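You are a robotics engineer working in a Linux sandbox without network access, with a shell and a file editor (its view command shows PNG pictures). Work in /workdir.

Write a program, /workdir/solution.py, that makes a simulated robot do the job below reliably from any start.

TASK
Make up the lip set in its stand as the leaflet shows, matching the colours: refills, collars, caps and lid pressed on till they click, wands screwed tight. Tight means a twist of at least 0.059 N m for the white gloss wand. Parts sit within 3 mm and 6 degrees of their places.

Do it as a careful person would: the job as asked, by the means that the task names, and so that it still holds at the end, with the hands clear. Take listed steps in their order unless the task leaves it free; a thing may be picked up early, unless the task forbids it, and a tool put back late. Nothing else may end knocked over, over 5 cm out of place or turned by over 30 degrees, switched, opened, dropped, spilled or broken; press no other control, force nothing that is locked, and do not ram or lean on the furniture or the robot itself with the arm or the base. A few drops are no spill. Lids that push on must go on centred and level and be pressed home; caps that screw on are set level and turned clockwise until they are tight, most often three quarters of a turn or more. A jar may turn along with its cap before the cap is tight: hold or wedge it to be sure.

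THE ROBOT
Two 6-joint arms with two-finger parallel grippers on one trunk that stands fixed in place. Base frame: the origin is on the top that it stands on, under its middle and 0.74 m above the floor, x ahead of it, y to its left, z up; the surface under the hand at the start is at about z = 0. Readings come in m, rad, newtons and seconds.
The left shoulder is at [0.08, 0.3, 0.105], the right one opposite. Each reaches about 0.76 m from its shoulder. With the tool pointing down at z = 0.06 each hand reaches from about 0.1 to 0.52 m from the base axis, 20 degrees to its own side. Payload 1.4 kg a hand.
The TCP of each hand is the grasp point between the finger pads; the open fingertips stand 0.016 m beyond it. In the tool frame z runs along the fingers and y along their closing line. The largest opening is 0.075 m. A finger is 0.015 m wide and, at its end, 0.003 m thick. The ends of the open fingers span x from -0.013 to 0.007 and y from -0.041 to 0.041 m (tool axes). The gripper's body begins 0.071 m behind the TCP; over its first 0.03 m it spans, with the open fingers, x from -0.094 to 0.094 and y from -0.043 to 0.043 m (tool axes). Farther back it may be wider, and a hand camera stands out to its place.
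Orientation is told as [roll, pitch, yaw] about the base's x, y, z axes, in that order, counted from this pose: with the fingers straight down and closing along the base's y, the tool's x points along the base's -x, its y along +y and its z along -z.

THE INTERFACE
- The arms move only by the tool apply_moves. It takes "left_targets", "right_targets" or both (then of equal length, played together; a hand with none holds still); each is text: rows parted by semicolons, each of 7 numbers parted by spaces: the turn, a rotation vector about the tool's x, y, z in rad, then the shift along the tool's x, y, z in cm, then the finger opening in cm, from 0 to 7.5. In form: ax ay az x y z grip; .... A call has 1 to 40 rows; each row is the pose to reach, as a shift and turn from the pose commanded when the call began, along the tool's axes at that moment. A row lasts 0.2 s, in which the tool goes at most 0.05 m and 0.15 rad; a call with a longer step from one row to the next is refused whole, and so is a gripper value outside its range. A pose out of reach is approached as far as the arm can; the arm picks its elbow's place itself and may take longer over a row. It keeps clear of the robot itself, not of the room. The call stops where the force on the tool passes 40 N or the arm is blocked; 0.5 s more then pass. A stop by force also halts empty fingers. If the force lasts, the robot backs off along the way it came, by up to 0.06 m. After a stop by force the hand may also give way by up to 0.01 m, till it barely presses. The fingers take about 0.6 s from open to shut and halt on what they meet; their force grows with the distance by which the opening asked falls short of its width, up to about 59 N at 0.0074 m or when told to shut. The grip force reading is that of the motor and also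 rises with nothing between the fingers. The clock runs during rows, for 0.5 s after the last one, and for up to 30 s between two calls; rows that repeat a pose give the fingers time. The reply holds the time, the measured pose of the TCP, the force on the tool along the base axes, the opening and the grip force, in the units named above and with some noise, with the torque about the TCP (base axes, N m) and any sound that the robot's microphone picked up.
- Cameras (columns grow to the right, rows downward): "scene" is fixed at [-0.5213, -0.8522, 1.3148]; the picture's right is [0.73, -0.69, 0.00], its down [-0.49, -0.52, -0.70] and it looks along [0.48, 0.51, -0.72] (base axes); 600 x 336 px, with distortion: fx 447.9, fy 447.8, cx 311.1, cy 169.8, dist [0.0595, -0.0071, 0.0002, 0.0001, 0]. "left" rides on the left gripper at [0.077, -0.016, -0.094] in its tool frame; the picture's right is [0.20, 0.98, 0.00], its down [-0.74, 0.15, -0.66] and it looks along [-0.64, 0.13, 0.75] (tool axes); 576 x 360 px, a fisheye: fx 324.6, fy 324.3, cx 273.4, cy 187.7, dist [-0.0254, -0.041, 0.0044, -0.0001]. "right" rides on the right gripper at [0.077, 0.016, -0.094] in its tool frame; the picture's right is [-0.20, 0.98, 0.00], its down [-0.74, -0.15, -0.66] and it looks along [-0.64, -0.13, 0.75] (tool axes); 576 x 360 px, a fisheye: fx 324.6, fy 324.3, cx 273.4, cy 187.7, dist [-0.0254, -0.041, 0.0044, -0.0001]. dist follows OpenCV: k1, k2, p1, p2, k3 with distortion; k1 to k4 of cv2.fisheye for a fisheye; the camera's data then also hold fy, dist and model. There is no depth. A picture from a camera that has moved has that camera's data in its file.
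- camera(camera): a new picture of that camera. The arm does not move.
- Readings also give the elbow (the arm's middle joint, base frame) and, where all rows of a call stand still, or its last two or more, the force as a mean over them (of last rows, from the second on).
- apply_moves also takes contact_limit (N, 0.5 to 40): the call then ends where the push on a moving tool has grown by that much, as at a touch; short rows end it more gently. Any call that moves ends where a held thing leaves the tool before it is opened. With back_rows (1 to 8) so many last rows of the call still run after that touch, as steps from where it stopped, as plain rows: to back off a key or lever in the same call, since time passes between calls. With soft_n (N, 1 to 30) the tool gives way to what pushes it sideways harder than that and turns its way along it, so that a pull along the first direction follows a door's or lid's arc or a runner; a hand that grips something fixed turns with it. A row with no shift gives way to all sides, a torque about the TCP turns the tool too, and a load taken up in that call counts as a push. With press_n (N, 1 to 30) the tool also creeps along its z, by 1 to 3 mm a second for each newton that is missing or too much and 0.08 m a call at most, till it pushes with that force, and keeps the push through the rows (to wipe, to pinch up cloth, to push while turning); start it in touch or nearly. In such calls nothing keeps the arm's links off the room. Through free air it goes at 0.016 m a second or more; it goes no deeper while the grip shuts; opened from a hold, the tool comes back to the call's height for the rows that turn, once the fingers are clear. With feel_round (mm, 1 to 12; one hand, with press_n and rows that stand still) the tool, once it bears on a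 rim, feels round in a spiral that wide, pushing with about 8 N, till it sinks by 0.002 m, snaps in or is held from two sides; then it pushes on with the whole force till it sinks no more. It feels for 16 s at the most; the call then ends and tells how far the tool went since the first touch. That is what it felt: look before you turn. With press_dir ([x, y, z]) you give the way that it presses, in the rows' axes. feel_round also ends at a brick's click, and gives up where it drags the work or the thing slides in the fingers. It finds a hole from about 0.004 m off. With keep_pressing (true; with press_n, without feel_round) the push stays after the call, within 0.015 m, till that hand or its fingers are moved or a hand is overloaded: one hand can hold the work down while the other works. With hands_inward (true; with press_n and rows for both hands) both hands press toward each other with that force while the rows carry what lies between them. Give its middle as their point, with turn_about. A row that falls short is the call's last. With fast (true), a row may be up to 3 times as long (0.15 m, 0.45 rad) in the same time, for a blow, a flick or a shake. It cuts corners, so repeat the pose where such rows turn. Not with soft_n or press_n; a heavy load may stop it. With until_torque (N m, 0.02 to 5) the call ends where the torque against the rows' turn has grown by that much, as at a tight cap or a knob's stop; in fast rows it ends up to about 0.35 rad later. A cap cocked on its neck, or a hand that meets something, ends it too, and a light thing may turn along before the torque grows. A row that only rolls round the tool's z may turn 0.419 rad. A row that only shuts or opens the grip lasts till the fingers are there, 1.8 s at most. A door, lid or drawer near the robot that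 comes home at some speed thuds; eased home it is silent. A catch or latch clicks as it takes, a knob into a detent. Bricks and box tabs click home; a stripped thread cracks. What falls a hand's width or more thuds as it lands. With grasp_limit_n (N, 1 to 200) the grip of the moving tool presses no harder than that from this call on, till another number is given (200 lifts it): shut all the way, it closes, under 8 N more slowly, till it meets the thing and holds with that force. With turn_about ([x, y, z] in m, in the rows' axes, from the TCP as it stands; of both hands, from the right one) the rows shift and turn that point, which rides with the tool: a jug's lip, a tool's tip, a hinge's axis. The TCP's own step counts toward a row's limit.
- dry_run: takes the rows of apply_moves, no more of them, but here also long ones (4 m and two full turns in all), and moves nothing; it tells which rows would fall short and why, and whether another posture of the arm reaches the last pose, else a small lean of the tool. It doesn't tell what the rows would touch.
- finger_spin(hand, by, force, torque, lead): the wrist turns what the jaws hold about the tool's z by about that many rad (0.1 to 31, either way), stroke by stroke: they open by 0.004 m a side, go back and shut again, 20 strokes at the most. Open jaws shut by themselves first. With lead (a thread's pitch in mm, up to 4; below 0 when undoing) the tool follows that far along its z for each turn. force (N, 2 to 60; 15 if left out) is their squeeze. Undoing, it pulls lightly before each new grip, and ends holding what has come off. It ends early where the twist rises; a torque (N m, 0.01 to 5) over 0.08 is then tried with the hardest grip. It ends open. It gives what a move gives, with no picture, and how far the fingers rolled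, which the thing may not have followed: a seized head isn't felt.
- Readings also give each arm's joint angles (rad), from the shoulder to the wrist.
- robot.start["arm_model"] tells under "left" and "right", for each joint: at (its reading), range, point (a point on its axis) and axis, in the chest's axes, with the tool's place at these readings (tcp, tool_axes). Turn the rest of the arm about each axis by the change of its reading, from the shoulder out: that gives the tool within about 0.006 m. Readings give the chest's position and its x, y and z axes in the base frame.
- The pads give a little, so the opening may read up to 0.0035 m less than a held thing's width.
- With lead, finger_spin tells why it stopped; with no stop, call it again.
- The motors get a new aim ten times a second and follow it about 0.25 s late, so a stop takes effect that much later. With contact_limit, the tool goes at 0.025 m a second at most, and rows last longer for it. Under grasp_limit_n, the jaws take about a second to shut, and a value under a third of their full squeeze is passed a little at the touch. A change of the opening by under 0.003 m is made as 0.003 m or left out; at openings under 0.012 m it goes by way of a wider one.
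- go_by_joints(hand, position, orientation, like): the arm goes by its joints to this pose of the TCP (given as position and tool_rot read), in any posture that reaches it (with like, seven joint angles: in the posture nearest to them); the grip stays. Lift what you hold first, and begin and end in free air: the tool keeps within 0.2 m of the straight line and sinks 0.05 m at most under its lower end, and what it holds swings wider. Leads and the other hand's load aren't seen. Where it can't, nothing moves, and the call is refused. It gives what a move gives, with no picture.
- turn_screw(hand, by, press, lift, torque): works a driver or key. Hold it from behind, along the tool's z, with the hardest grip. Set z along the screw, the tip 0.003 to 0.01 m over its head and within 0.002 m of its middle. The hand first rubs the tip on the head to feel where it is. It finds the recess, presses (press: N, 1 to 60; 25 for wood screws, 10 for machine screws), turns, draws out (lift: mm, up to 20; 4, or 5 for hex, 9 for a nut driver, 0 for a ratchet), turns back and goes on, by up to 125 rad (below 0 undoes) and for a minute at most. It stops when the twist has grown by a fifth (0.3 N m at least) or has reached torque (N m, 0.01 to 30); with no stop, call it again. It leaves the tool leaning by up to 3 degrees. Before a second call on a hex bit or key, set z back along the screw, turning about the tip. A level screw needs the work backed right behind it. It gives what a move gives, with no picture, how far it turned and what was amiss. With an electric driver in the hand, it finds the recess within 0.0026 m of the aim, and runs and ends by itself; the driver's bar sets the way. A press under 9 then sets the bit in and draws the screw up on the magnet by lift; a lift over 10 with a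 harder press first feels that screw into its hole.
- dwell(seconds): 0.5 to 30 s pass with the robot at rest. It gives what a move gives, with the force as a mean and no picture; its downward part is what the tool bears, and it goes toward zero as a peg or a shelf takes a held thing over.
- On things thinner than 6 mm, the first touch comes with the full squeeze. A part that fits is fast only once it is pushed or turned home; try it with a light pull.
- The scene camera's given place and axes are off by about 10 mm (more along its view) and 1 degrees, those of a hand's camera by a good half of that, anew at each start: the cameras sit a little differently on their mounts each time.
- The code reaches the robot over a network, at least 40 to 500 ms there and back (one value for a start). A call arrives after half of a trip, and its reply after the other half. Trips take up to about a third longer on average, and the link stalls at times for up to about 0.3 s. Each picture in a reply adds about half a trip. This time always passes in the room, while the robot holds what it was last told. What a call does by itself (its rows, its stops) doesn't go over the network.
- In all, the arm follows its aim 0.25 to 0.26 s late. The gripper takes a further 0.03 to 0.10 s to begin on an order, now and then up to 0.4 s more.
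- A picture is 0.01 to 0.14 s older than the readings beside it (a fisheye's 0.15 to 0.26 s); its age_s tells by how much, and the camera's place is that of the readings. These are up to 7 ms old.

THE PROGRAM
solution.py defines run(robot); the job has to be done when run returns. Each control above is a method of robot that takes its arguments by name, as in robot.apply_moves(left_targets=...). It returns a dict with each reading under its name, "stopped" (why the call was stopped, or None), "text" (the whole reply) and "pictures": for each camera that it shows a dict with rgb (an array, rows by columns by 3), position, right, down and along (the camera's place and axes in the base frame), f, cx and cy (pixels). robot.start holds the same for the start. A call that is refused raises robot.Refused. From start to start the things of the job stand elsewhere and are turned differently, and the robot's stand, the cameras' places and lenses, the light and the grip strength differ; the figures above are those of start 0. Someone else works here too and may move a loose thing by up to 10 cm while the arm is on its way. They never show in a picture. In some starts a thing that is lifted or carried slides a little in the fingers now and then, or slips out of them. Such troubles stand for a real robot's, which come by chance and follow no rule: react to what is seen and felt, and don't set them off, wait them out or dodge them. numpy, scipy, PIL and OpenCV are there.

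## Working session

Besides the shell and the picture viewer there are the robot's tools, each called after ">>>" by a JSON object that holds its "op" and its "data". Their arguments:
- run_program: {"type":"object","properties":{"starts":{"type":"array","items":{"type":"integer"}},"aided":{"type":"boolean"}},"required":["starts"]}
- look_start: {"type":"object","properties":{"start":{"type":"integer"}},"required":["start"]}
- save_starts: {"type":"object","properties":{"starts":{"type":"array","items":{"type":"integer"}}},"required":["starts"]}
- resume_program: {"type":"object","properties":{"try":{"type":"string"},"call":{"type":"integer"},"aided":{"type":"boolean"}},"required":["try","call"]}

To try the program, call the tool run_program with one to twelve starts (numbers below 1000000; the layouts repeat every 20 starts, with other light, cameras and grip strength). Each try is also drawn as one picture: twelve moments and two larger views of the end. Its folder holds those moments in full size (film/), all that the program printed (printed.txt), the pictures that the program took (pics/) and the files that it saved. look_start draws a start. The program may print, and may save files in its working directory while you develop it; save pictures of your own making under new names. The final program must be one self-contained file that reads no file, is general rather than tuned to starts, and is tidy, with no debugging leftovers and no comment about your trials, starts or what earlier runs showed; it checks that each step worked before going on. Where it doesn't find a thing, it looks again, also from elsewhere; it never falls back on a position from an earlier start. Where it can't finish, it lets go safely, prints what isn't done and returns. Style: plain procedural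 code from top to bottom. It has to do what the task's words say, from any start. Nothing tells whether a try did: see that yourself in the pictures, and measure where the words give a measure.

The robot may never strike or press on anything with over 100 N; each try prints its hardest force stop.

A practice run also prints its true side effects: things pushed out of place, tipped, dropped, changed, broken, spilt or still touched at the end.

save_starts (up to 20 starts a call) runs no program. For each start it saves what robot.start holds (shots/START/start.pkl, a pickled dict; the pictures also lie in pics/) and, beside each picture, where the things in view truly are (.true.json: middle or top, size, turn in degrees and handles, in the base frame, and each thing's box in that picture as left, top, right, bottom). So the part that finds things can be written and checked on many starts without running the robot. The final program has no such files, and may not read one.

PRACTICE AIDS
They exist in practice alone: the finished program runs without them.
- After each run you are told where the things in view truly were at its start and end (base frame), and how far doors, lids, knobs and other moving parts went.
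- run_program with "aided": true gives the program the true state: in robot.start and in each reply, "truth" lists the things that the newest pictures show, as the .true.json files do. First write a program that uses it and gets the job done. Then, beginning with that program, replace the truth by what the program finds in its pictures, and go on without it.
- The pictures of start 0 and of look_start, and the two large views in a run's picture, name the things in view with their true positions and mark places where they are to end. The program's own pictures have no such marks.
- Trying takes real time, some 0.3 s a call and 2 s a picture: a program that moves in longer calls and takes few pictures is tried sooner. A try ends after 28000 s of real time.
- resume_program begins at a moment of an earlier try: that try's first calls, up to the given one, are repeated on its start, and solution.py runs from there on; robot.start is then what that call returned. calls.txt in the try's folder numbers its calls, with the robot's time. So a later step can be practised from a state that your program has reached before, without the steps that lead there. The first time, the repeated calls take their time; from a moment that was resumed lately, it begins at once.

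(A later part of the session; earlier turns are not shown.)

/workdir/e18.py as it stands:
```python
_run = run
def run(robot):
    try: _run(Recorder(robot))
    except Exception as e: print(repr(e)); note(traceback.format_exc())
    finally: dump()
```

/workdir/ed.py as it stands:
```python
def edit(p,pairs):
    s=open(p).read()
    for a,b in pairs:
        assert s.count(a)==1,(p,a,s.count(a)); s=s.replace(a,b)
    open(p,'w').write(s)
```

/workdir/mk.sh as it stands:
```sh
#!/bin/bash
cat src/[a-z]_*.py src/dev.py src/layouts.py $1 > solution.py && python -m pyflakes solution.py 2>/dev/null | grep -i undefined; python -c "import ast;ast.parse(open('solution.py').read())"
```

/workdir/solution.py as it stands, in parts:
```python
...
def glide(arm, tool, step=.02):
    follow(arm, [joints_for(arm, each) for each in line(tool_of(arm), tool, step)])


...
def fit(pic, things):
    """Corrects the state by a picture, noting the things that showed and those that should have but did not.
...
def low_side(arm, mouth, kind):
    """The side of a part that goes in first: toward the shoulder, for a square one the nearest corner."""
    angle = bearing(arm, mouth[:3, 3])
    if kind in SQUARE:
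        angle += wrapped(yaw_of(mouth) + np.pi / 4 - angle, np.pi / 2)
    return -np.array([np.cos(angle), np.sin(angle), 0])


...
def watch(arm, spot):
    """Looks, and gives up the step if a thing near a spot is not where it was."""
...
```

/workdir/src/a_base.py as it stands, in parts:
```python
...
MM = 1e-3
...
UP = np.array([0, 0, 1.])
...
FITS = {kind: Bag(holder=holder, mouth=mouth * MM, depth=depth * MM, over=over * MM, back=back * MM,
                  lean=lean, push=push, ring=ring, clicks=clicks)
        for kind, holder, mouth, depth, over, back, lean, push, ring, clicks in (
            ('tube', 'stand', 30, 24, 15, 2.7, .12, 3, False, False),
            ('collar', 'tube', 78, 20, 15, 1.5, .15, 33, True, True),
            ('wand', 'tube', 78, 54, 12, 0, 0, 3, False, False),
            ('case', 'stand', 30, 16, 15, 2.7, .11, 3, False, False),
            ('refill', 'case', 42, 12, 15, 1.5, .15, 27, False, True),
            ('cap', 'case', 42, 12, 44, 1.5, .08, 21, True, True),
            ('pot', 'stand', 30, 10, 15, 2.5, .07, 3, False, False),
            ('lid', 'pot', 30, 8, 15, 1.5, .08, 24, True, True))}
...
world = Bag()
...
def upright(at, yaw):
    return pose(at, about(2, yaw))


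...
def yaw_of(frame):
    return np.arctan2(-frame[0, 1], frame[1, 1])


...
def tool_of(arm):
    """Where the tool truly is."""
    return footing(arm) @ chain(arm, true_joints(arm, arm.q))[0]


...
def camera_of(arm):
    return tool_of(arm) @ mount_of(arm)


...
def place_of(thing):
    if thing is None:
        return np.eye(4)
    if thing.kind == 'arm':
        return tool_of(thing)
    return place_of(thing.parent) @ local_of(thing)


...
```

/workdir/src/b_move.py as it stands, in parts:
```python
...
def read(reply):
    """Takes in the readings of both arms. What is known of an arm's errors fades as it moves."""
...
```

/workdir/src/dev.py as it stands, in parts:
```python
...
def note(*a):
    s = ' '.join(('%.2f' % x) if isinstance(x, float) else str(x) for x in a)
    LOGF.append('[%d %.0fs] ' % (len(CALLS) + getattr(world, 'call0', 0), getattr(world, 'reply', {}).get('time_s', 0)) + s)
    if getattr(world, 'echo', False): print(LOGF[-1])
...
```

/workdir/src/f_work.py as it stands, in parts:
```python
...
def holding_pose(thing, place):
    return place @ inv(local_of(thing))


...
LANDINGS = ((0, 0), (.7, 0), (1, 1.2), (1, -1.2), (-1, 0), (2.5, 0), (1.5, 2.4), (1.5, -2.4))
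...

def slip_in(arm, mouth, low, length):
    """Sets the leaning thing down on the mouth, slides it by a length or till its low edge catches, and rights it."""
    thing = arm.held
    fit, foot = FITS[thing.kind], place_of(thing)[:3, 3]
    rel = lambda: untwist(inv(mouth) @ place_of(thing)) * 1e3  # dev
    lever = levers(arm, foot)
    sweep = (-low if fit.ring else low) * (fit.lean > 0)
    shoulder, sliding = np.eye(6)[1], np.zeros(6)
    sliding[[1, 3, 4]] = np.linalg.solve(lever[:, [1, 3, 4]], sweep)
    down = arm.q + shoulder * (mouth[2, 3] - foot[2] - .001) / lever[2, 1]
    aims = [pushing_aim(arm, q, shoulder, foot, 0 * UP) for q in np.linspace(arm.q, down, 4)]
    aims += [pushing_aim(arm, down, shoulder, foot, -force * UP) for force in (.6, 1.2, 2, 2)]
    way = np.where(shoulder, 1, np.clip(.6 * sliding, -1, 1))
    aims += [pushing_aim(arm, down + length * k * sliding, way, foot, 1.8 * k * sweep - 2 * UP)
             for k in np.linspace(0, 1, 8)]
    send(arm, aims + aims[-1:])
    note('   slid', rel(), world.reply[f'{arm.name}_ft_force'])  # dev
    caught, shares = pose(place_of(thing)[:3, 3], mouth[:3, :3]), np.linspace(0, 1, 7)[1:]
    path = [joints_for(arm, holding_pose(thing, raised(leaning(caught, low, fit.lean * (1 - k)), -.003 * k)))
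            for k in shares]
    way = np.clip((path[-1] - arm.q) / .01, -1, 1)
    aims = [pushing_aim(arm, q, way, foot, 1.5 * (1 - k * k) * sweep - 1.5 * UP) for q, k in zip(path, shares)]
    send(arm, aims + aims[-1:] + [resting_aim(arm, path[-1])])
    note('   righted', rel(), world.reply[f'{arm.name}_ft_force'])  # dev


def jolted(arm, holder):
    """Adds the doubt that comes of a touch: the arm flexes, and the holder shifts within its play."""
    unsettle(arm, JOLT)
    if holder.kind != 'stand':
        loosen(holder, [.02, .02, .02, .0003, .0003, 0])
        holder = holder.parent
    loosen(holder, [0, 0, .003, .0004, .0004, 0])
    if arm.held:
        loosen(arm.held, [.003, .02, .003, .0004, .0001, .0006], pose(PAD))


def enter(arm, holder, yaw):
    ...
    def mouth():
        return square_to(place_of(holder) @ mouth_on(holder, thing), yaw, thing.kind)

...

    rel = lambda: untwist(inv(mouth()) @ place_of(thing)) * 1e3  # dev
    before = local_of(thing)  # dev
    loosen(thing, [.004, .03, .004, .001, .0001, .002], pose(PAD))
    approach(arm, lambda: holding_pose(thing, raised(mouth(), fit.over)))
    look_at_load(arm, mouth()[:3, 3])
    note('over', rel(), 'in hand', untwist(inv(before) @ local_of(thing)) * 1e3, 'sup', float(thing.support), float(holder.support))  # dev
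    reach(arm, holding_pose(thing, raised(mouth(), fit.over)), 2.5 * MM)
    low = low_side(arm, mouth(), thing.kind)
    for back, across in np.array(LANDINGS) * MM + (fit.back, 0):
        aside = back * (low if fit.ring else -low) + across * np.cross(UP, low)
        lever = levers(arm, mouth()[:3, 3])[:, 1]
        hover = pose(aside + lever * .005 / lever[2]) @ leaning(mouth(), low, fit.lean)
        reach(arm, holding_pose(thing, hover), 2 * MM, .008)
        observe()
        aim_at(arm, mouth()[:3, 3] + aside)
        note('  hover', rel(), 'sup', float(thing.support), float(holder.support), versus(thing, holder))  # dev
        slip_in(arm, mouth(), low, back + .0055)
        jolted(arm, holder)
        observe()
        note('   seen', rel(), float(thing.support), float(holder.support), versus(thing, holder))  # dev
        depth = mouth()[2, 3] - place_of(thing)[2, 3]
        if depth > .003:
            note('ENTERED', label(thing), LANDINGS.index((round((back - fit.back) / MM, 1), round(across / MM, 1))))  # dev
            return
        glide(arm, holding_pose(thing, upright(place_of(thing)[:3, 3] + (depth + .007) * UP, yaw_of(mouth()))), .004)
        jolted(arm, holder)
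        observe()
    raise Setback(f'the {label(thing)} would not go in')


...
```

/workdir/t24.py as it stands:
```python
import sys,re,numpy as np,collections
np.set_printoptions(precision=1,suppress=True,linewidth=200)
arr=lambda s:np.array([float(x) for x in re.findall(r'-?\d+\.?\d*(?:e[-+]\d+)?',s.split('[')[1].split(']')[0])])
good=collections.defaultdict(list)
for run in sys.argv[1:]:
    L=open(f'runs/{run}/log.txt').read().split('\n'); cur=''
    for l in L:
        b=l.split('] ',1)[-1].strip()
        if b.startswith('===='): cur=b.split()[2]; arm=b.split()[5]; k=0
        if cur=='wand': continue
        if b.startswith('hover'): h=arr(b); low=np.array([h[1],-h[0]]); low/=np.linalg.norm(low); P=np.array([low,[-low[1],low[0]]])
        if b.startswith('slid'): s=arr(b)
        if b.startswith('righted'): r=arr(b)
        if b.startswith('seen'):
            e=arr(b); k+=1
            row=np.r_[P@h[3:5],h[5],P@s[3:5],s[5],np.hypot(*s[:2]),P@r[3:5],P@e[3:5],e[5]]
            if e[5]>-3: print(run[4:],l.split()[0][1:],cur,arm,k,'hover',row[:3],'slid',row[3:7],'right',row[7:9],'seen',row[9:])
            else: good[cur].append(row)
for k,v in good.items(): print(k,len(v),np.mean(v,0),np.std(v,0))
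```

View /workdir/v/a.png

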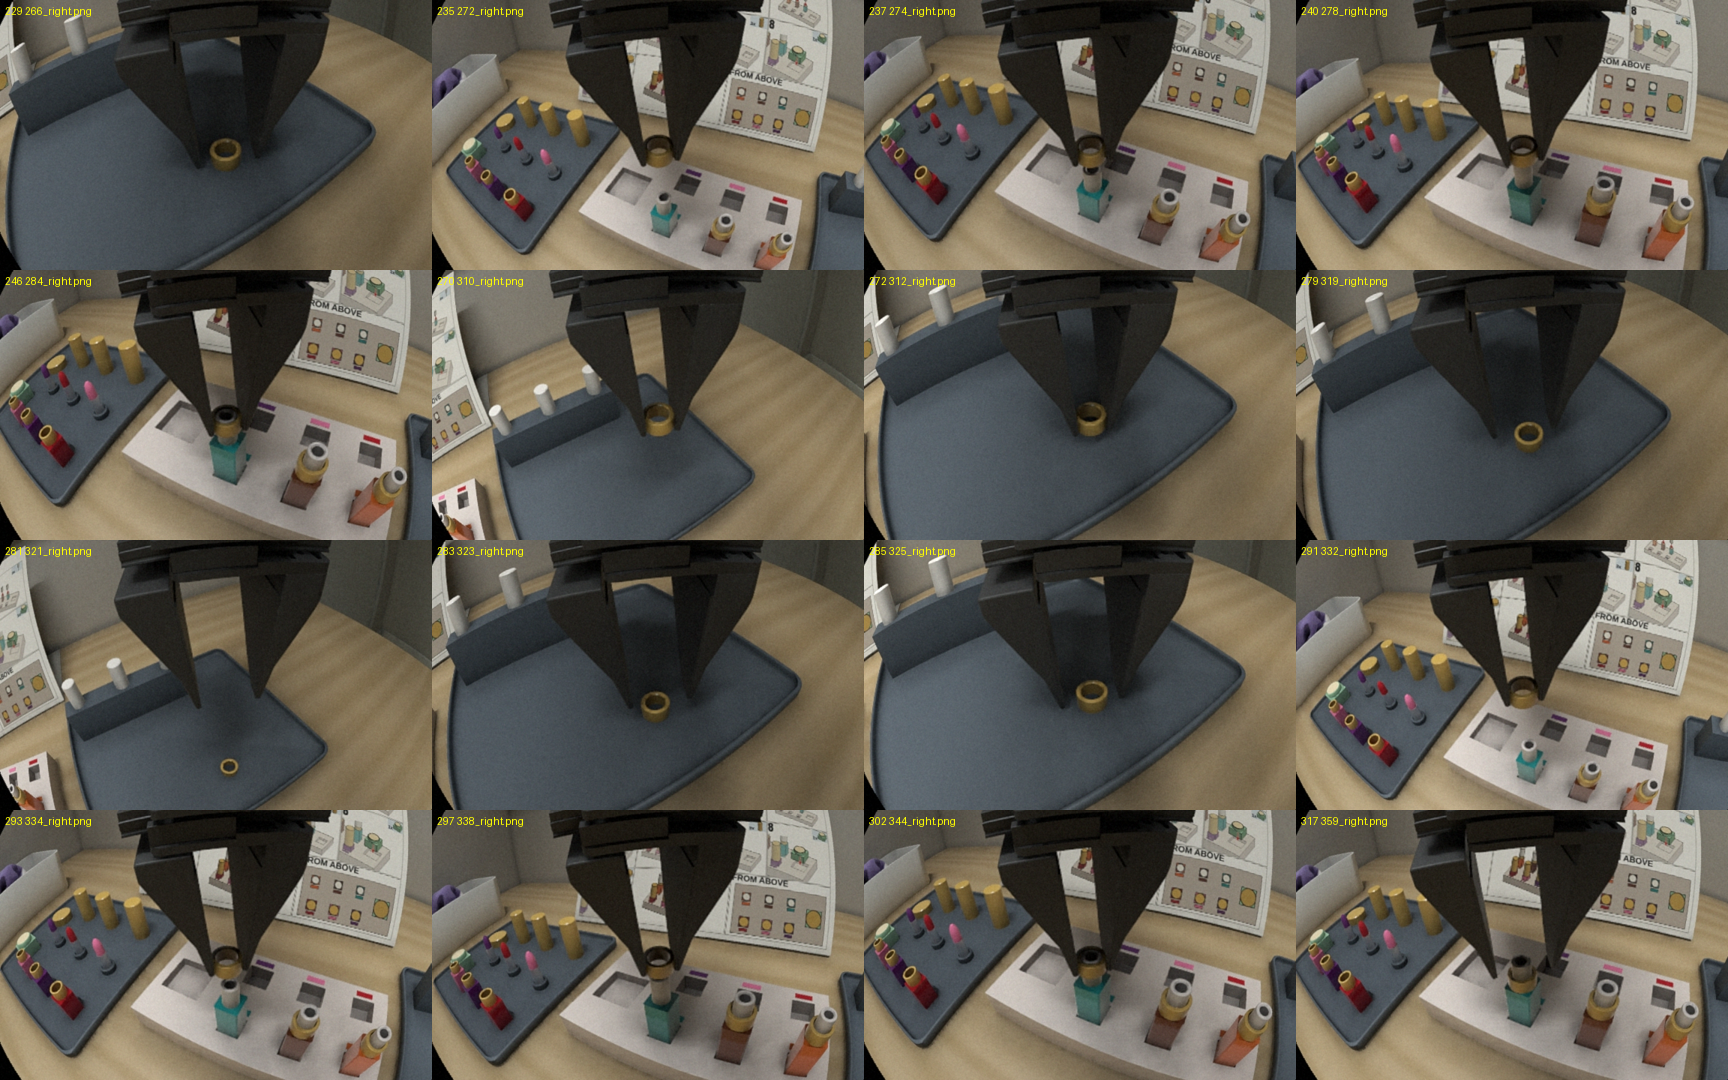

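```bash
cd /workdir && python t24.py $(ls runs | grep '^027') | cut -c1-170; python t23.py $(ls runs | grep '^027') | tail -8
```

```text
start43 738 case left 1 hover [-3.1 -0.3  2.9] slid [ 0.7 -1.  -1.7 75.2] right [-0.7  0.4] seen [-1.3 -0.4 -1.6]
start48 640 case left 1 hover [-2.7 -0.8  5.3] slid [ 2.3  0.7 -1.1 78.4] right [5.3 0.8] seen [ 5.2  0.5 -0.1]
start48 943 pot left 1 hover [-5.3  0.9  1. ] slid [-1.3  1.8 -2.2 53.5] right [-1.5 -0.3] seen [-1.2  0.5 -1.4]
start50 662 case left 1 hover [-3.   0.1  2.1] slid [ 1.4 -0.5 -2.2 71.3] right [-1.3 -1.1] seen [-1.8 -0.9 -2. ]
start50 672 case left 2 hover [-4.9  1.2  4.7] slid [-0.4  1.3 -1.4 75.2] right [-2.8 -0.2] seen [-2.6  0.4 -1. ]
start50 682 case left 3 hover [-4.6  1.1  4.6] slid [ 0.5  1.3 -1.4 66.2] right [-0.7  0.6] seen [-0.1  1.9 -1.5]
start54 655 case right 1 hover [-6.3  2.2  7.2] slid [ 4.5 -0.7 -0.4 53.3] right [7.8 0.9] seen [8.4 1.3 0.1]
start54 663 case right 2 hover [-5.8  1.4  4.7] slid [ 3.5 -2.2 -0.8 51.8] right [ 6.6 -0.9] seen [ 7.6  0.2 -0. ]
start54 671 case right 3 hover [-6.8  3.5  6.7] slid [ 5.3 -1.  -0.8 49.9] right [6.6 0.2] seen [ 7.3  1.  -0.1]
start54 872 refill right 1 hover [-5.4  0.1  6.8] slid [ -1.2  -0.6  -1.4 116. ] right [-5.7  0.5] seen [-3.1 -0.2  0.4]
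start54 879 refill right 2 hover [-3.  -0.5  6.4] slid [  0.6  -1.9  -0.7 117.2] right [-3.9 -1.6] seen [-3.  -0.3  1.1]
start54 886 refill right 3 hover [-3.7  0.8  5.7] slid [  0.    0.1   0.2 117.1] right [-3.   0.5] seen [-4.7  1.3  1.4]
start54 896 refill right 4 hover [-3.6 -1.5  6.3] slid [  0.1  -2.9   0.4 114.8] right [-3.8 -2.2] seen [-3.1 -1.3  1.7]
start56 52 tube right 1 hover [-3.4  0.   1.4] slid [ 2.4 -0.1 -1.6 92. ] right [-0.2 -0.6] seen [ 0.7  0.3 -0.9]
start56 64 tube right 2 hover [-4.5 -0.3  4.6] slid [-0.6 -0.4 -1.  98.5] right [-0.9 -0.1] seen [-0.1  0.2 -1.6]
start56 973 pot left 1 hover [-3.7 -0.9  4.4] slid [13.3  1.4 -2.2  8.5] right [15.  -0.4] seen [14.7  0.5  0.1]
start57 748 refill left 1 hover [-2.5 -0.4  1.8] slid [  2.2  -0.2  -2.2 126.2] right [-0.2 -0.1] seen [ 1.6 -1.   3.6]
start58 750 case left 1 hover [-4.6 -1.1  3. ] slid [-0.7 -1.  -2.7 83. ] right [-3.   0.6] seen [-3.2 -0.2 -1.4]
start58 762 case left 2 hover [-3.9  0.9  3.8] slid [-0.2  0.5 -2.5 86.9] right [-2.4  1.6] seen [-3.1  0.  -1.6]
start58 775 case left 3 hover [-1.4  2.1  2.8] slid [ 2.4  1.9 -2.3 74.7] right [-0.5  2.7] seen [-0.8  2.5 -2.2]
start58 822 case left 1 hover [-5.   0.1  2.4] slid [-0.6 -0.9 -3.3 76.7] right [-3.  -0.4] seen [-2.5 -0.9 -1.1]
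start59 652 case left 1 hover [-3.2 -1.1  4.5] slid [ 6.1  1.4 -1.9 74.8] right [8.3 3.8] seen [ 9.1  3.1 -1.2]
start59 660 case left 2 hover [-3.4 -0.5  3.7] slid [12.1  2.5 -2.1 45.8] right [12.9  4.4] seen [12.7  3.8 -1.6]
start59 668 case left 3 hover [-4.7  0.2  4.6] slid [10.7  4.3 -2.5 46.1] right [11.8  6.3] seen [12.1  5.2 -1.9]
start59 675 case left 4 hover [-4.4 -1.6  4.6] slid [15.8  3.  -2.5 23.7] right [14.   4.5] seen [14.1  3.5 -1.8]
start59 682 case left 5 hover [-2.2 -0.1  4.7] slid [ 2.9  0.9 -2.4 77.3] right [5.9 2.6] seen [ 7.4  1.5 -1.9]
start59 689 case left 6 hover [-5.7 -0.7  4.2] slid [ 3.8 -2.8 -2.8 63.4] right [ 5.3 -1.7] seen [ 5.5 -1.7 -1.8]
start59 700 case left 7 hover [-5.   1.7  4.5] slid [ 7.6  1.1 -3.  48.7] right [8.9 2.2] seen [10.8  2.  -1.9]
start59 707 case left 8 hover [-4.7 -2.7  4.3] slid [ 4.5 -1.3 -2.1 66. ] right [6.4 0.5] seen [ 7.4  0.4 -2. ]
start59 745 case left 1 hover [-3.6 -0.8  4.3] slid [ 3.4 -2.3 -2.2 82.4] right [ 5.8 -1.9] seen [ 5.2 -2.5 -1.9]
start59 753 case left 2 hover [-4.6 -0.6  5.8] slid [ 3.1  0.8 -1.9 76.8] right [5.9 2.5] seen [ 6.5  2.3 -1.6]
start59 760 case left 3 hover [-4.6  0.6  5.6] slid [14.5  3.8 -2.6 31.4] right [16.1  5.2] seen [17.2  4.7 -1.6]
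start59 771 case left 4 hover [-4.4 -1.8  6.3] slid [ 1.4 -2.4 -3.3 75.4] right [-1.6 -1.5] seen [-0.9 -1.9 -3. ]
start59 779 case left 5 hover [-2.2 -1.1  5. ] slid [ 2.8 -0.8 -2.  80.4] right [4. 0.] seen [ 4.4 -1.  -2. ]
start59 950 cap left 1 hover [-0.2  1.2  5.5] slid [-1.4  0.9  0.7 76.9] right [-0.7  1.2] seen [-0.4  1.8  0.6]
tube 36 [-3.7  0.2  4.8  2.8 -0.  -2.8 81.   0.1  0.   0.1 -0.1 -7.8] [0.9 0.6 1.3 0.8 0.9 1.8 6.3 0.6 0.8 0.5 0.7 2.1]
collar 36 [  1.2   0.1   4.7  -4.6   0.2  -4.2 142.1  -2.4   0.1   0.1   0.   -9.2] [ 0.6  0.4  1.4  1.3  0.5  1.4 20.6  1.6  0.6  0.9  0.3  2.3]
case 36 [-3.9  0.   4.7  2.2 -0.1 -3.  72.8 -0.2  0.2 -0.4  0.1 -6.8] [ 0.9  0.6  1.2  0.8  1.4  1.1 10.2  0.8  1.3  0.7  1.3  2.1]
refill 36 [ -2.2   0.1   5.1   4.4  -0.1  -4.7 104.6   2.1   0.    0.8   0.1  -8.4] [ 0.6  0.5  1.3  1.6  0.7  2.4 11.1  1.1  0.6  0.7  0.4  1.4]
cap 36 [ 0.9  0.2  4.7 -3.4  0.  -5.3 68.3 -1.   0.1 -0.3  0.  -9.9] [0.6 0.3 1.4 1.3 0.7 1.5 8.3 1.1 0.5 0.7 0.4 1. ]
pot 12 [-3.4  0.2  4.2  2.4 -0.3 -4.  30.9 -0.6 -0.6 -0.7 -0.4 -8.1] [0.4 0.6 1.3 0.5 1.2 1.8 7.5 0.8 1.3 0.8 1.  1.6]
lid 12 [ 0.5  0.1  5.3 -2.   0.1 -4.6 73.6 -0.7  0.2 -0.5  0.  -6. ] [ 0.4  0.3  1.1  1.1  0.3  1.3 21.8  0.9  0.5  0.7  0.2  1.4]
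tube [35  0  1] z [-0.85  0.17  0.76  1.25  1.82] sup [0.6  0.65 0.76]
collar [36] z [-0.57 -0.09  0.43  1.14  1.58] sup [0.62 0.69 0.77]
wand [35  1] z [-3.02 -1.1  -0.34  0.48  0.89] sup [0.57 0.65 0.78]
case [29  3  0  3  0  1] z [-0.95 -0.38  0.15  0.7   1.32] sup [0.56 0.64 0.77]
refill [34  1  0  0  1] z [-0.36  0.49  1.02  1.58  1.76] sup [0.61 0.64 0.72]
cap [35  1] z [-1.25 -0.79 -0.12  0.51  0.84] sup [0.54 0.66 0.76]
pot [10  2] z [-0.93 -0.45  0.15  1.44  2.42] sup [0.52 0.53 0.61]
lid [12] z [-1.09 -0.78 -0.27  0.44  1.08] sup [0.63 0.69 0.84]
```

```bash
cd /workdir && awk '/====.*pink case/{f=1} f{print}' runs/027_start59/log.txt | grep -v 'look\|checkpoint' | head -44 | cut -c1-200; cat t25.py
```

```text
[629 1077s] ==== pink case white stand left tilt 16.00 cost 0.62 spot None
[633 1084s] pick h 31.00 miss [  4.83 -16.47  -2.29  -2.65   1.33  -3.19] sup 0.72
[635 1086s] pick h 3.00 miss [-1.74 -3.4   1.3   0.81 -0.24 -1.17] sup 0.64
[638 1091s] closed gap 21.20 force 25.80
[643 1101s] over [ 0.12 32.88  0.03 -1.94  1.46  7.35] in hand [ -0.76 -12.07  -6.24   1.21   0.2   -0.21] sup 0.76 0.94
[649 1110s]   hover [-85.98 -74.37  -0.68   2.93  -1.66   4.52] sup 0.70 0.88 ERR [ 1.89 -1.85 -1.61] tilt 6
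[650 1114s]    slid [-65.71 -35.82   7.26  -5.09   3.68  -1.9 ] [-2.4, 0.7, 1.6]
[651 1116s]    righted [-0.26  3.6  -3.01 -8.31  3.84 -1.53] [0.9, 0.0, 0.8]
[652 1116s]    seen [ 0.43  0.25 -0.6  -8.26  4.83 -1.2 ] 0.70 0.94 ERR [ 1.4  -2.25 -1.2 ] tilt 1
[657 1122s]   hover [-80.96 -73.39   2.92   2.66  -2.12   3.72] sup 0.73 0.92 ERR [ 1.29 -1.96 -1.41] tilt 5
[658 1126s]    slid [-40.52 -21.36  14.45  -9.99   7.26  -2.15] [-1.7, 0.5, 3.1]
[659 1129s]    righted [ -2.97  -1.56  -0.37 -11.91   6.56  -1.88] [-1.1, 2.1, -0.7]
[660 1129s]    seen [ -5.21  -4.26   3.46 -11.37   6.82  -1.6 ] 0.70 0.92 ERR [ 1.35 -2.41 -1.6 ] tilt 1
[665 1135s]   hover [-81.34 -73.19  -1.87   3.05  -3.64   4.57] sup 0.74 0.90 ERR [ 2.26 -2.13 -1.56] tilt 5
[666 1140s]    slid [-43.03 -16.41  11.28 -10.35   5.05  -2.47] [-0.9, 0.2, 1.7]
[667 1142s]    righted [ -2.14  -3.66  -0.99 -12.6    4.52  -2.34] [-1.0, 1.3, -0.8]
[668 1142s]    seen [ -0.22  -4.67   2.13 -11.98   5.51  -1.86] 0.71 0.90 ERR [ 1.82 -2.69 -1.86] tilt 1
[672 1146s]   hover [-74.43 -74.45   0.69   4.25  -1.97   4.58] sup 0.70 0.91 ERR [ 2.17 -2.24 -1.54] tilt 5
[673 1150s]    slid [-23.41  -3.78  15.03 -13.23   9.05  -2.45] [-0.8, 0.4, 2.8]
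[674 1153s]    righted [-11.23 -18.65  -8.17 -13.05   6.71  -2.19] [-1.8, 5.2, -2.4]
[675 1153s]    seen [-15.67 -28.65  -5.81 -12.42   7.52  -1.75] 0.74 0.92 ERR [ 2.24 -2.61 -1.76] tilt 1
[679 1157s]   hover [-74.99 -74.54   0.39   1.62  -1.52   4.74] sup 0.71 0.90 ERR [ 2.09 -2.8  -2.38] tilt 5
[680 1162s]    slid [-59.51 -49.37   3.96  -2.71   1.41  -2.36] [-0.4, -2.0, 3.5]
[681 1164s]    righted [ 3.15  2.6  -0.78 -5.99  2.39 -2.51] [-0.7, 1.8, 0.2]
[682 1164s]    seen [ 3.77 28.06  3.26 -6.32  4.19 -1.93] 0.65 0.92 ERR [ 2.22 -2.74 -1.94] tilt 1
[686 1168s]   hover [-79.47 -72.72   0.36   4.35  -3.72   4.24] sup 0.70 0.91 ERR [ 1.89 -3.28 -1.88] tilt 5
[687 1172s]    slid [-44.98 -44.68  11.75  -0.53   4.7   -2.76] [-1.6, 0.2, 0.6]
[688 1175s]    righted [-0.06 -3.57  2.28 -2.33  5.06 -2.57] [-2.2, 4.7, -2.0]
[689 1175s]    seen [ 1.21  8.13  3.16 -2.49  5.24 -1.82] 0.63 0.97 ERR [ 2.04 -1.95 -1.82] tilt 1
[697 1186s]   hover [-64.9  -80.74  -3.62   2.82  -4.45   4.51] sup 0.71 0.88 ERR [ 1.08 -4.45 -2.6 ] tilt 5
[698 1190s]    slid [-34.13 -34.78   8.57  -6.61   3.93  -2.96] [-1.3, 0.7, 1.8]
[699 1193s]    righted [-2.13  0.53  1.02 -8.35  3.84 -2.78] [0.9, 0.6, 0.2]
[700 1193s]    seen [-1.42 28.61  6.24 -9.67  5.25 -1.93] 0.64 0.94 ERR [ 2.32 -2.32 -1.94] tilt 1
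[704 1197s]   hover [-78.36 -74.65  -0.98   5.19  -1.59   4.28] sup 0.69 0.91 ERR [ 2.08 -2.76 -1.84] tilt 5
[705 1202s]    slid [-53.92 -38.05   8.08  -2.17   4.14  -2.15] [1.0, -2.2, 3.9]
[706 1204s]    righted [ 1.03 -1.58 -2.61 -4.76  4.24 -2.51] [-3.4, 5.1, -2.7]
[707 1204s]    seen [ 2.   23.64 -1.45 -5.37  5.08 -2.05] 0.64 0.93 ERR [ 2.46 -1.93 -2.05] tilt 1
[709 1206s] SETBACK the pink case would not go in
[718 1223s] put down [ 1.26 -0.5  -0.39  1.09 -0.42 -1.08]
[722 1227s] ==== pink case white stand left tilt 16.00 cost 0.62 spot None
[726 1233s] pick h 31.00 miss [-1.01 -9.39 -5.21 -2.5   0.54 -2.54] sup 0.76
[728 1235s] pick h 3.00 miss [-2.62  2.52  0.85  0.52  0.43  0.  ] sup 0.62
[730 1239s] closed gap 21.20 force 26.50
[735 1249s] over [-4.58 31.86 -1.51 -2.02  0.43  9.55] in hand [-5.44 -6.59  1.35  0.78  0.03  0.38] sup 0.76 0.96
from off import *
ims=[]; x0,y0,x1,y1=map(int,sys.argv[1:5]); box=(576-x1,360-y1,576-x0,360-y0)
for a in sys.argv[5:]:
    run,n=a.split(':'); n=int(n); pic=replay(run,n); look(pic.arm,pic); im=overlay(pic,s=4,box=box); cv2.putText(im,a,(5,22),0,.7,(0,255,255),2); ims.append(im)
while len(ims)%2: ims.append(0*ims[0])
im=np.vstack([np.hstack(ims[i:i+2]) for i in range(0,len(ims),2)]); k=min(1,1700/im.shape[1]); cv2.imwrite('v/a.png',cv2.resize(im,None,fx=k,fy=k,interpolation=cv2.INTER_AREA))
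```

```bash
cd /workdir && cat > t29.py <<'E'
import sys,re,numpy as np,collections
np.set_printoptions(precision=1,suppress=True,linewidth=200)
num=lambda s:np.array([float(x) for x in re.findall(r'-?\d+\.?\d*(?:e[-+]\d+)?',s)])
arr=lambda s:num(s.split('[')[1].split(']')[0])
E=collections.defaultdict(list)
for run in sys.argv[1:]:
    L=open(f'runs/{run}/log.txt').read().split('\n'); cur=''; row=[]
    for l in L:
        b=l.split('] ',1)[-1].strip()
        if b.startswith('===='): cur=b.split()[2]; col=b.split()[1]; arm=b.split()[5]; k=0
        if b.startswith('hover') and 'ERR' in b and k==0:
            e=num(b.split('ERR')[1].split(']')[0]); E[cur,col].append(e); k=1
            if cur in('case','pot','tube'): row.append('%s%s %.1f'%(col[:3],arm[0],e[2]))
        if b.startswith('seen') and 'ERR' in b and cur!='wand':
            s=arr(b); e=num(b.split('ERR')[1].split(']')[0])
            if s[5]>-3: row.append('(z %.1f err %.1f)'%(s[5],e[2]))
    print(run[4:],' '.join(row))
for k,v in E.items(): v=np.array(v); print(k,len(v),'z err mean %.2f sd %.2f'%(v[:,2].mean(),v[:,2].std()),'xy rms %.2f'%np.sqrt((v[:,:2]**2).sum(1).mean()))
E
python t29.py $(ls runs | grep '^027')
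```

```text
start43 orar 1.4 bror 1.4 tear 1.7 redl 0.3 pinl -0.9 purl -1.2 (z -1.6 err -0.7) grel -0.0
start44 orar 1.3 bror -0.9 tear 0.5 redr -0.3 pinl 1.2 purr 0.6 grer 0.4
start48 orar 1.4 bror 0.8 tear -0.7 redr 0.3 pinl 0.2 (z -0.1 err -0.1) purr -0.8 grel -1.1 (z -1.4 err -0.4)
start50 orar 0.6 bror 0.8 tear 0.2 redr -0.9 pinl -1.0 (z -2.0 err -1.1) (z -1.0 err -1.0) (z -1.5 err -1.5) purl 1.0 grel -0.1
start51 orar 0.7 bror -0.6 tear -0.8 redl 0.5 pinl -0.4 purl 0.1 grel 0.3
start52 orar 0.9 bror -1.0 tear 1.6 redl -0.4 pinl -0.7 purl 1.4 grel 0.1
start53 orar 0.0 bror -0.3 tear 1.2 redl -1.1 pinl 0.1 purl 0.1 grel -0.4
start54 orar 2.6 bror 0.6 tear 0.1 redr 0.0 (z 0.1 err 0.1) (z -0.0 err -0.1) (z -0.1 err -0.1) pinr -1.2 purr -0.8 (z 0.4 err 0.1) (z 1.1 err 0.9) (z 1.4 err 1.1) (z 1.7 err 1.4) grer -0.0
start56 orar 1.1 (z -0.9 err 0.1) (z -1.6 err 1.4) bror 1.3 tear 1.0 redl -0.1 pinl 0.5 purl -0.6 grel -0.6 (z 0.1 err -0.9)
start57 orar -0.7 bror 0.4 tear 0.1 redr -1.7 pinl -2.4 purr -0.2 (z 3.6 err -0.6) grel -0.1
start58 orar 1.4 bror -0.1 tear 1.1 redl -0.6 pinl -1.1 (z -1.4 err -1.5) (z -1.6 err -1.6) (z -2.2 err -1.2) purl -1.7 (z -1.1 err -1.1) grel 0.8
start59 orar 0.1 bror 0.6 tear -0.4 redl -0.0 pinl -1.6 (z -1.2 err -1.2) (z -1.6 err -1.6) (z -1.9 err -1.9) (z -1.8 err -1.8) (z -1.9 err -1.9) (z -1.8 err -1.8) (z -1.9 err -1.9) (z -2.0 err -2.0) pinl -1.8 (z -1.9 err -1.9) (z -1.6 err -1.6) (z -1.6 err -1.6) (z -3.0 err -2.0) (z -2.0 err -2.0) purl 1.1 (z 0.6 err 0.1) grel -0.3
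('tube', 'orange') 12 z err mean 0.89 sd 0.82 xy rms 1.29
('tube', 'brown') 12 z err mean 0.25 sd 0.79 xy rms 1.29
('tube', 'teal') 12 z err mean 0.48 sd 0.81 xy rms 1.14
('collar', 'gold') 36 z err mean 16.47 sd 11.79 xy rms 67.22
('wand', 'white') 36 z err mean 39.30 sd 27.82 xy rms 67.45
('case', 'red') 12 z err mean -0.33 sd 0.63 xy rms 1.60
('case', 'pink') 13 z err mean -0.70 sd 0.97 xy rms 1.94
('case', 'purple') 12 z err mean -0.09 sd 0.93 xy rms 1.36
('refill', 'red') 12 z err mean 0.51 sd 0.65 xy rms 1.02
('refill', 'pink') 12 z err mean 0.71 sd 0.94 xy rms 1.11
('refill', 'purple') 12 z err mean 0.24 sd 0.64 xy rms 0.71
('cap', 'gold') 36 z err mean -0.14 sd 0.70 xy rms 1.18
('pot', 'green') 12 z err mean -0.09 sd 0.46 xy rms 1.79
```

```bash
cd /workdir && python t25.py 190 130 400 300 027_start59:647 027_start59:652 027_start58:750 027_start50:662; grep -n "hover\|look" runs/027_start59/log.txt | awk -F: '$2 ~ /^\[64[0-9]/' | cut -c1-150
```

```text
430:[641 1098s]       look left share 0.72  missing [] held 0.62 cpu 0.21
431:[643 1101s]       look left share 0.79  missing [] held 0.76 cpu 0.19
433:[648 1108s]       look left share 0.68  missing [] held 0.70 cpu 0.17
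434:[649 1110s]   hover [-85.98 -74.37  -0.68   2.93  -1.66   4.52] sup 0.70 0.88 ERR [ 1.89 -1.85 -1.61] tilt 6Traceback (most recent call last):
  File "/workdir/t25.py", line 4, in <module>
    run,n=a.split(':'); n=int(n); pic=replay(run,n); look(pic.arm,pic); im=overlay(pic,s=4,box=box); cv2.putText(im,a,(5,22),0,.7,(0,255,255),2); ims.append(im)
                                      ~~~~~~^^^^^^^
  File "/workdir/off.py", line 62, in replay
    world.__dict__.clear(); world.__dict__.update(pickle.load(open(f'runs/{run}/pre%04d.pkl'%n,'rb'))); world.cov=world.cov.astype(float); world.keep_states=False
                                                              ~~~~^^^^^^^^^^^^^^^^^^^^^^^^^^^^^^^^^^
FileNotFoundError: [Errno 2] No such file or directory: 'runs/027_start59/pre0647.pkl'
```

```bash
cd /workdir && ./mk.sh e18.py && python t25.py 190 130 400 300 027_start59:648 027_start59:652 027_start58:750 027_start50:662; cp old/final_v1.py solution.py
```

```text
(no output)
```

View /workdir/v/a.png

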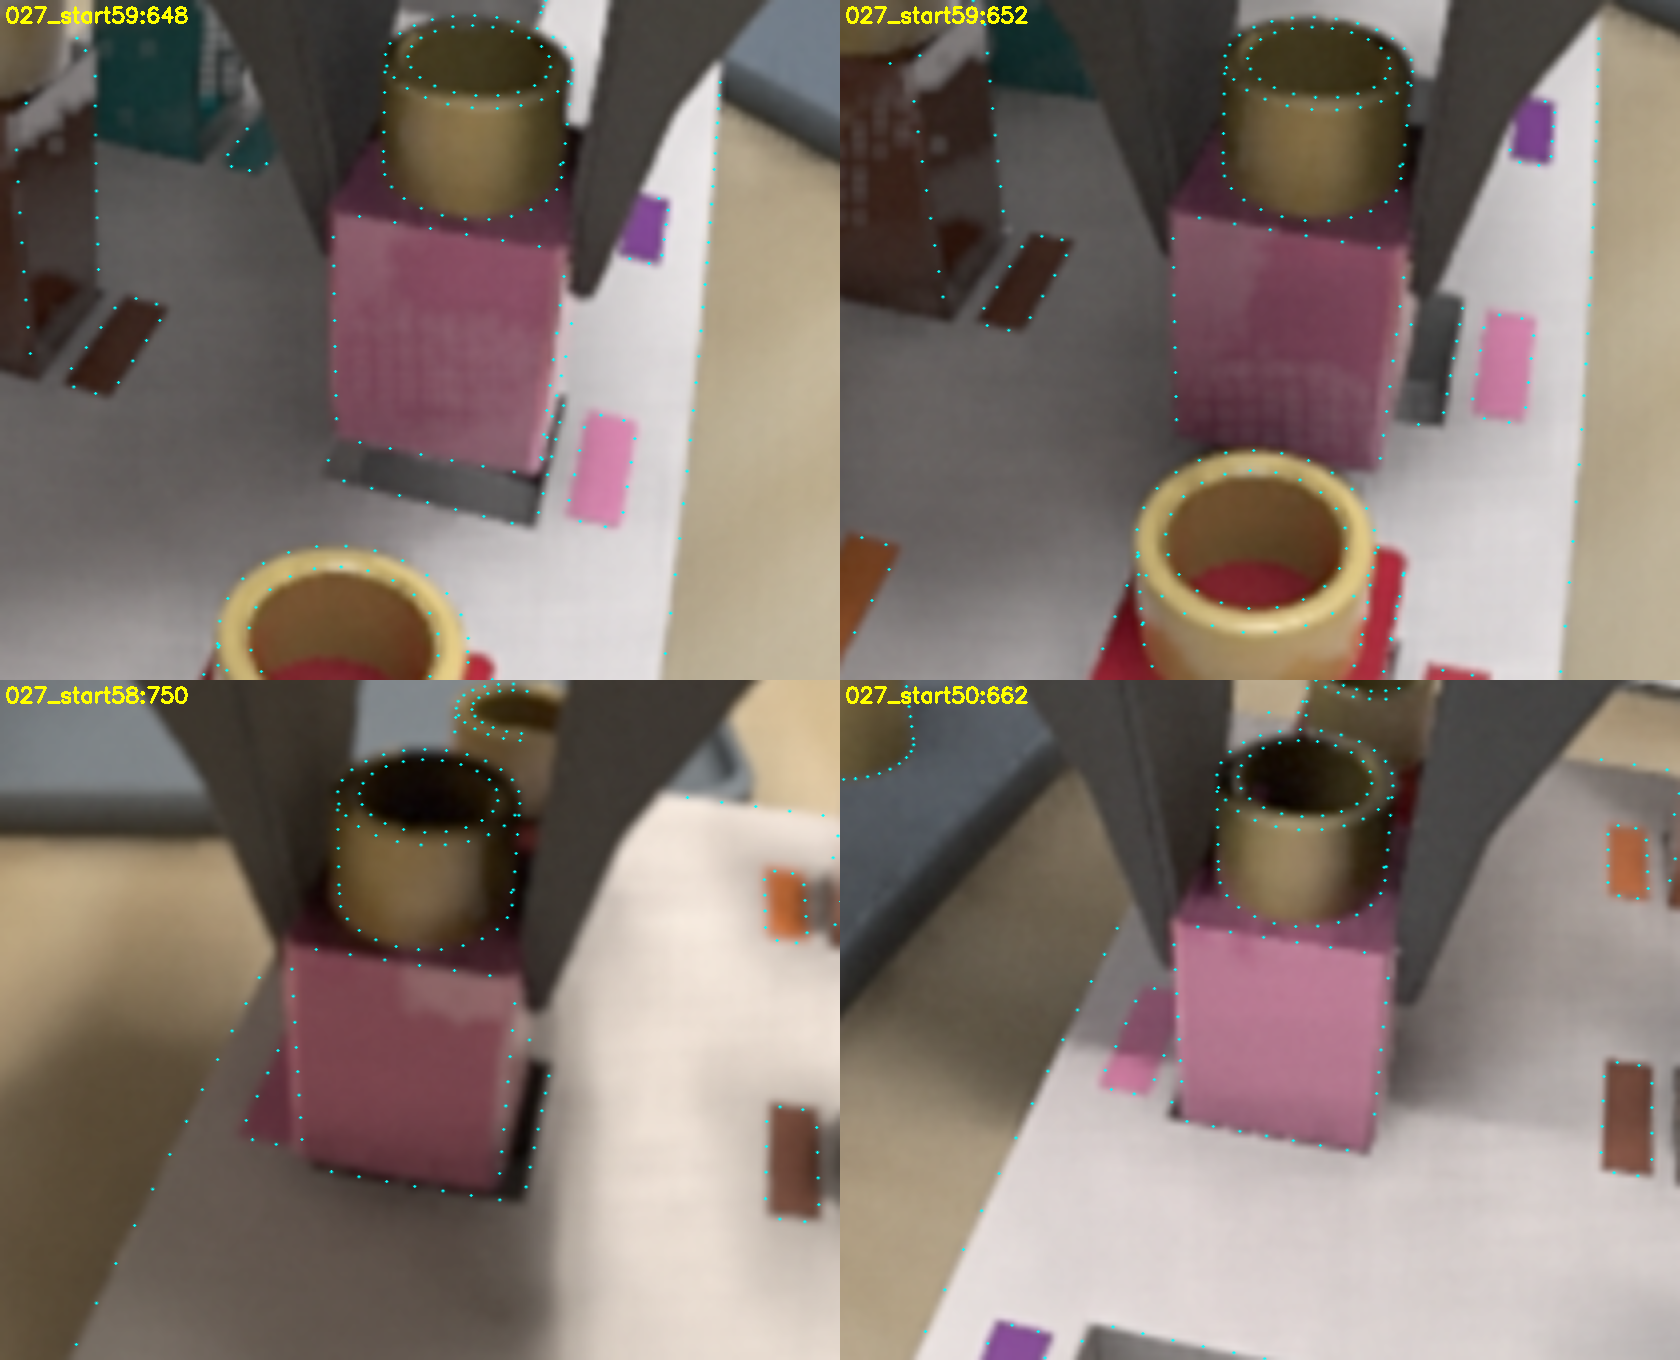

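```bash
cd /workdir && cp -r src old/src_ctx6 && python - <<'E'
from ed import edit
edit('src/f_work.py', [
("""    low = low_side(arm, mouth(), thing.kind)
    for back, across in np.array(LANDINGS) * MM + (fit.back, 0):
        aside = back * (low if fit.ring else -low) + across * np.cross(UP, low)
""", """    low, errors = low_side(arm, mouth(), thing.kind), [np.zeros(3)]
    for back, across in np.array(LANDINGS) * MM + (fit.back, 0):
        aside = back * (low if fit.ring else -low) + across * np.cross(UP, low) + np.mean(errors[-3:], 0)
"""),
("""            return
        glide(arm, holding_pose(thing, upright(place_of""", """            return
        # The thing stands on the rim, so the depth that seems to show is the camera's error along its line of sight.
        sight = (place_of(thing) - camera_of(arm))[:3, 3]
        errors.append(sight * (1, 1, 0) / -sight[2] * np.clip(depth, -.002, .002))
        glide(arm, holding_pose(thing, upright(place_of"""),
])
edit('src/a_base.py', [("('case', 'stand', 30, 16, 15, 2.7, .11,", "('case', 'stand', 30, 16, 15, 2.7, .15,"), ("('pot', 'stand', 30, 10, 15, 2.5, .07,", "('pot', 'stand', 30, 10, 15, 2.5, .095,")])
E
python - <<'E'
s=open('/workdir/src/f_work.py').read()
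a=s.index('def slip_in'); b=s.index('def jolted')
body=s[a:b].replace("1.5 * (1 - k * k) * sweep","VAR[1] * (1 - VAR[2] * k * k) * sweep")
open('/workdir/e19.py','w').write('''

VAR = [1, 1.5, 1]
''' + body + '''
_enter = enter
def enter(arm, holder, yaw):
    global LANDINGS
    thing = arm.held; fit = FITS[thing.kind]
    if thing.kind in ('case', 'pot') and not getattr(thing, 'tested', 0):
        thing.tested = 1; keep, lean, back = LANDINGS, fit.lean, fit.back
        try:
            for rnd in range(2):
                off = tuple(np.round(world.dice.uniform(-1.3, 1.3, 2), 1)) if rnd else (0., 0.)
                vs = [(0, .74, 1.5, 1), (1, 1, 1.5, 1), (2, 1, 2.2, .6), (3, .74, 2.2, .6)]
                for i in world.dice.permutation(4):
                    v, share, VAR[1], VAR[2] = vs[i]; fit.lean = lean * share; LANDINGS = (off,)
                    try: _enter(arm, holder, yaw); ok = 1
                    except Setback as e:
                        ok = 0
                        if 'go in' not in str(e): raise
                    note('TRIAL', thing.kind, thing.colour, arm.name, v, rnd, ok, off)
                    if ok:
                        d = place_of(world.stand)[2, 3] + .03 - place_of(thing)[2, 3]
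                        glide(arm, holding_pose(thing, upright(place_of(thing)[:3, 3] + (d + .010) * UP, yaw_of(place_of(thing)))), .004)
                        jolted(arm, holder); watch(arm, place_of(thing)[:3, 3])
        finally:
            LANDINGS, fit.lean = keep, lean; VAR[1:] = 1.5, 1
    _enter(arm, holder, yaw)

def approach(arm, goal, _approach=approach):
    if arm.held and norm((tool_of(arm) - goal())[:3, 3]) < .025: return
    _approach(arm, goal)

def steps(_steps=steps):
    return [s for s in _steps() if s[0].split()[0] in ('finding', 'tube', 'wand', 'case', 'pot')]
''' + open('/workdir/e18.py').read())
E
./mk.sh e19.py && grep -n "ENTERED" solution.py | cut -c1-220
```

```text
1524:            note('ENTERED', label(thing), LANDINGS.index((round((back - fit.back) / MM, 1), round(across / MM, 1))))  # dev
```

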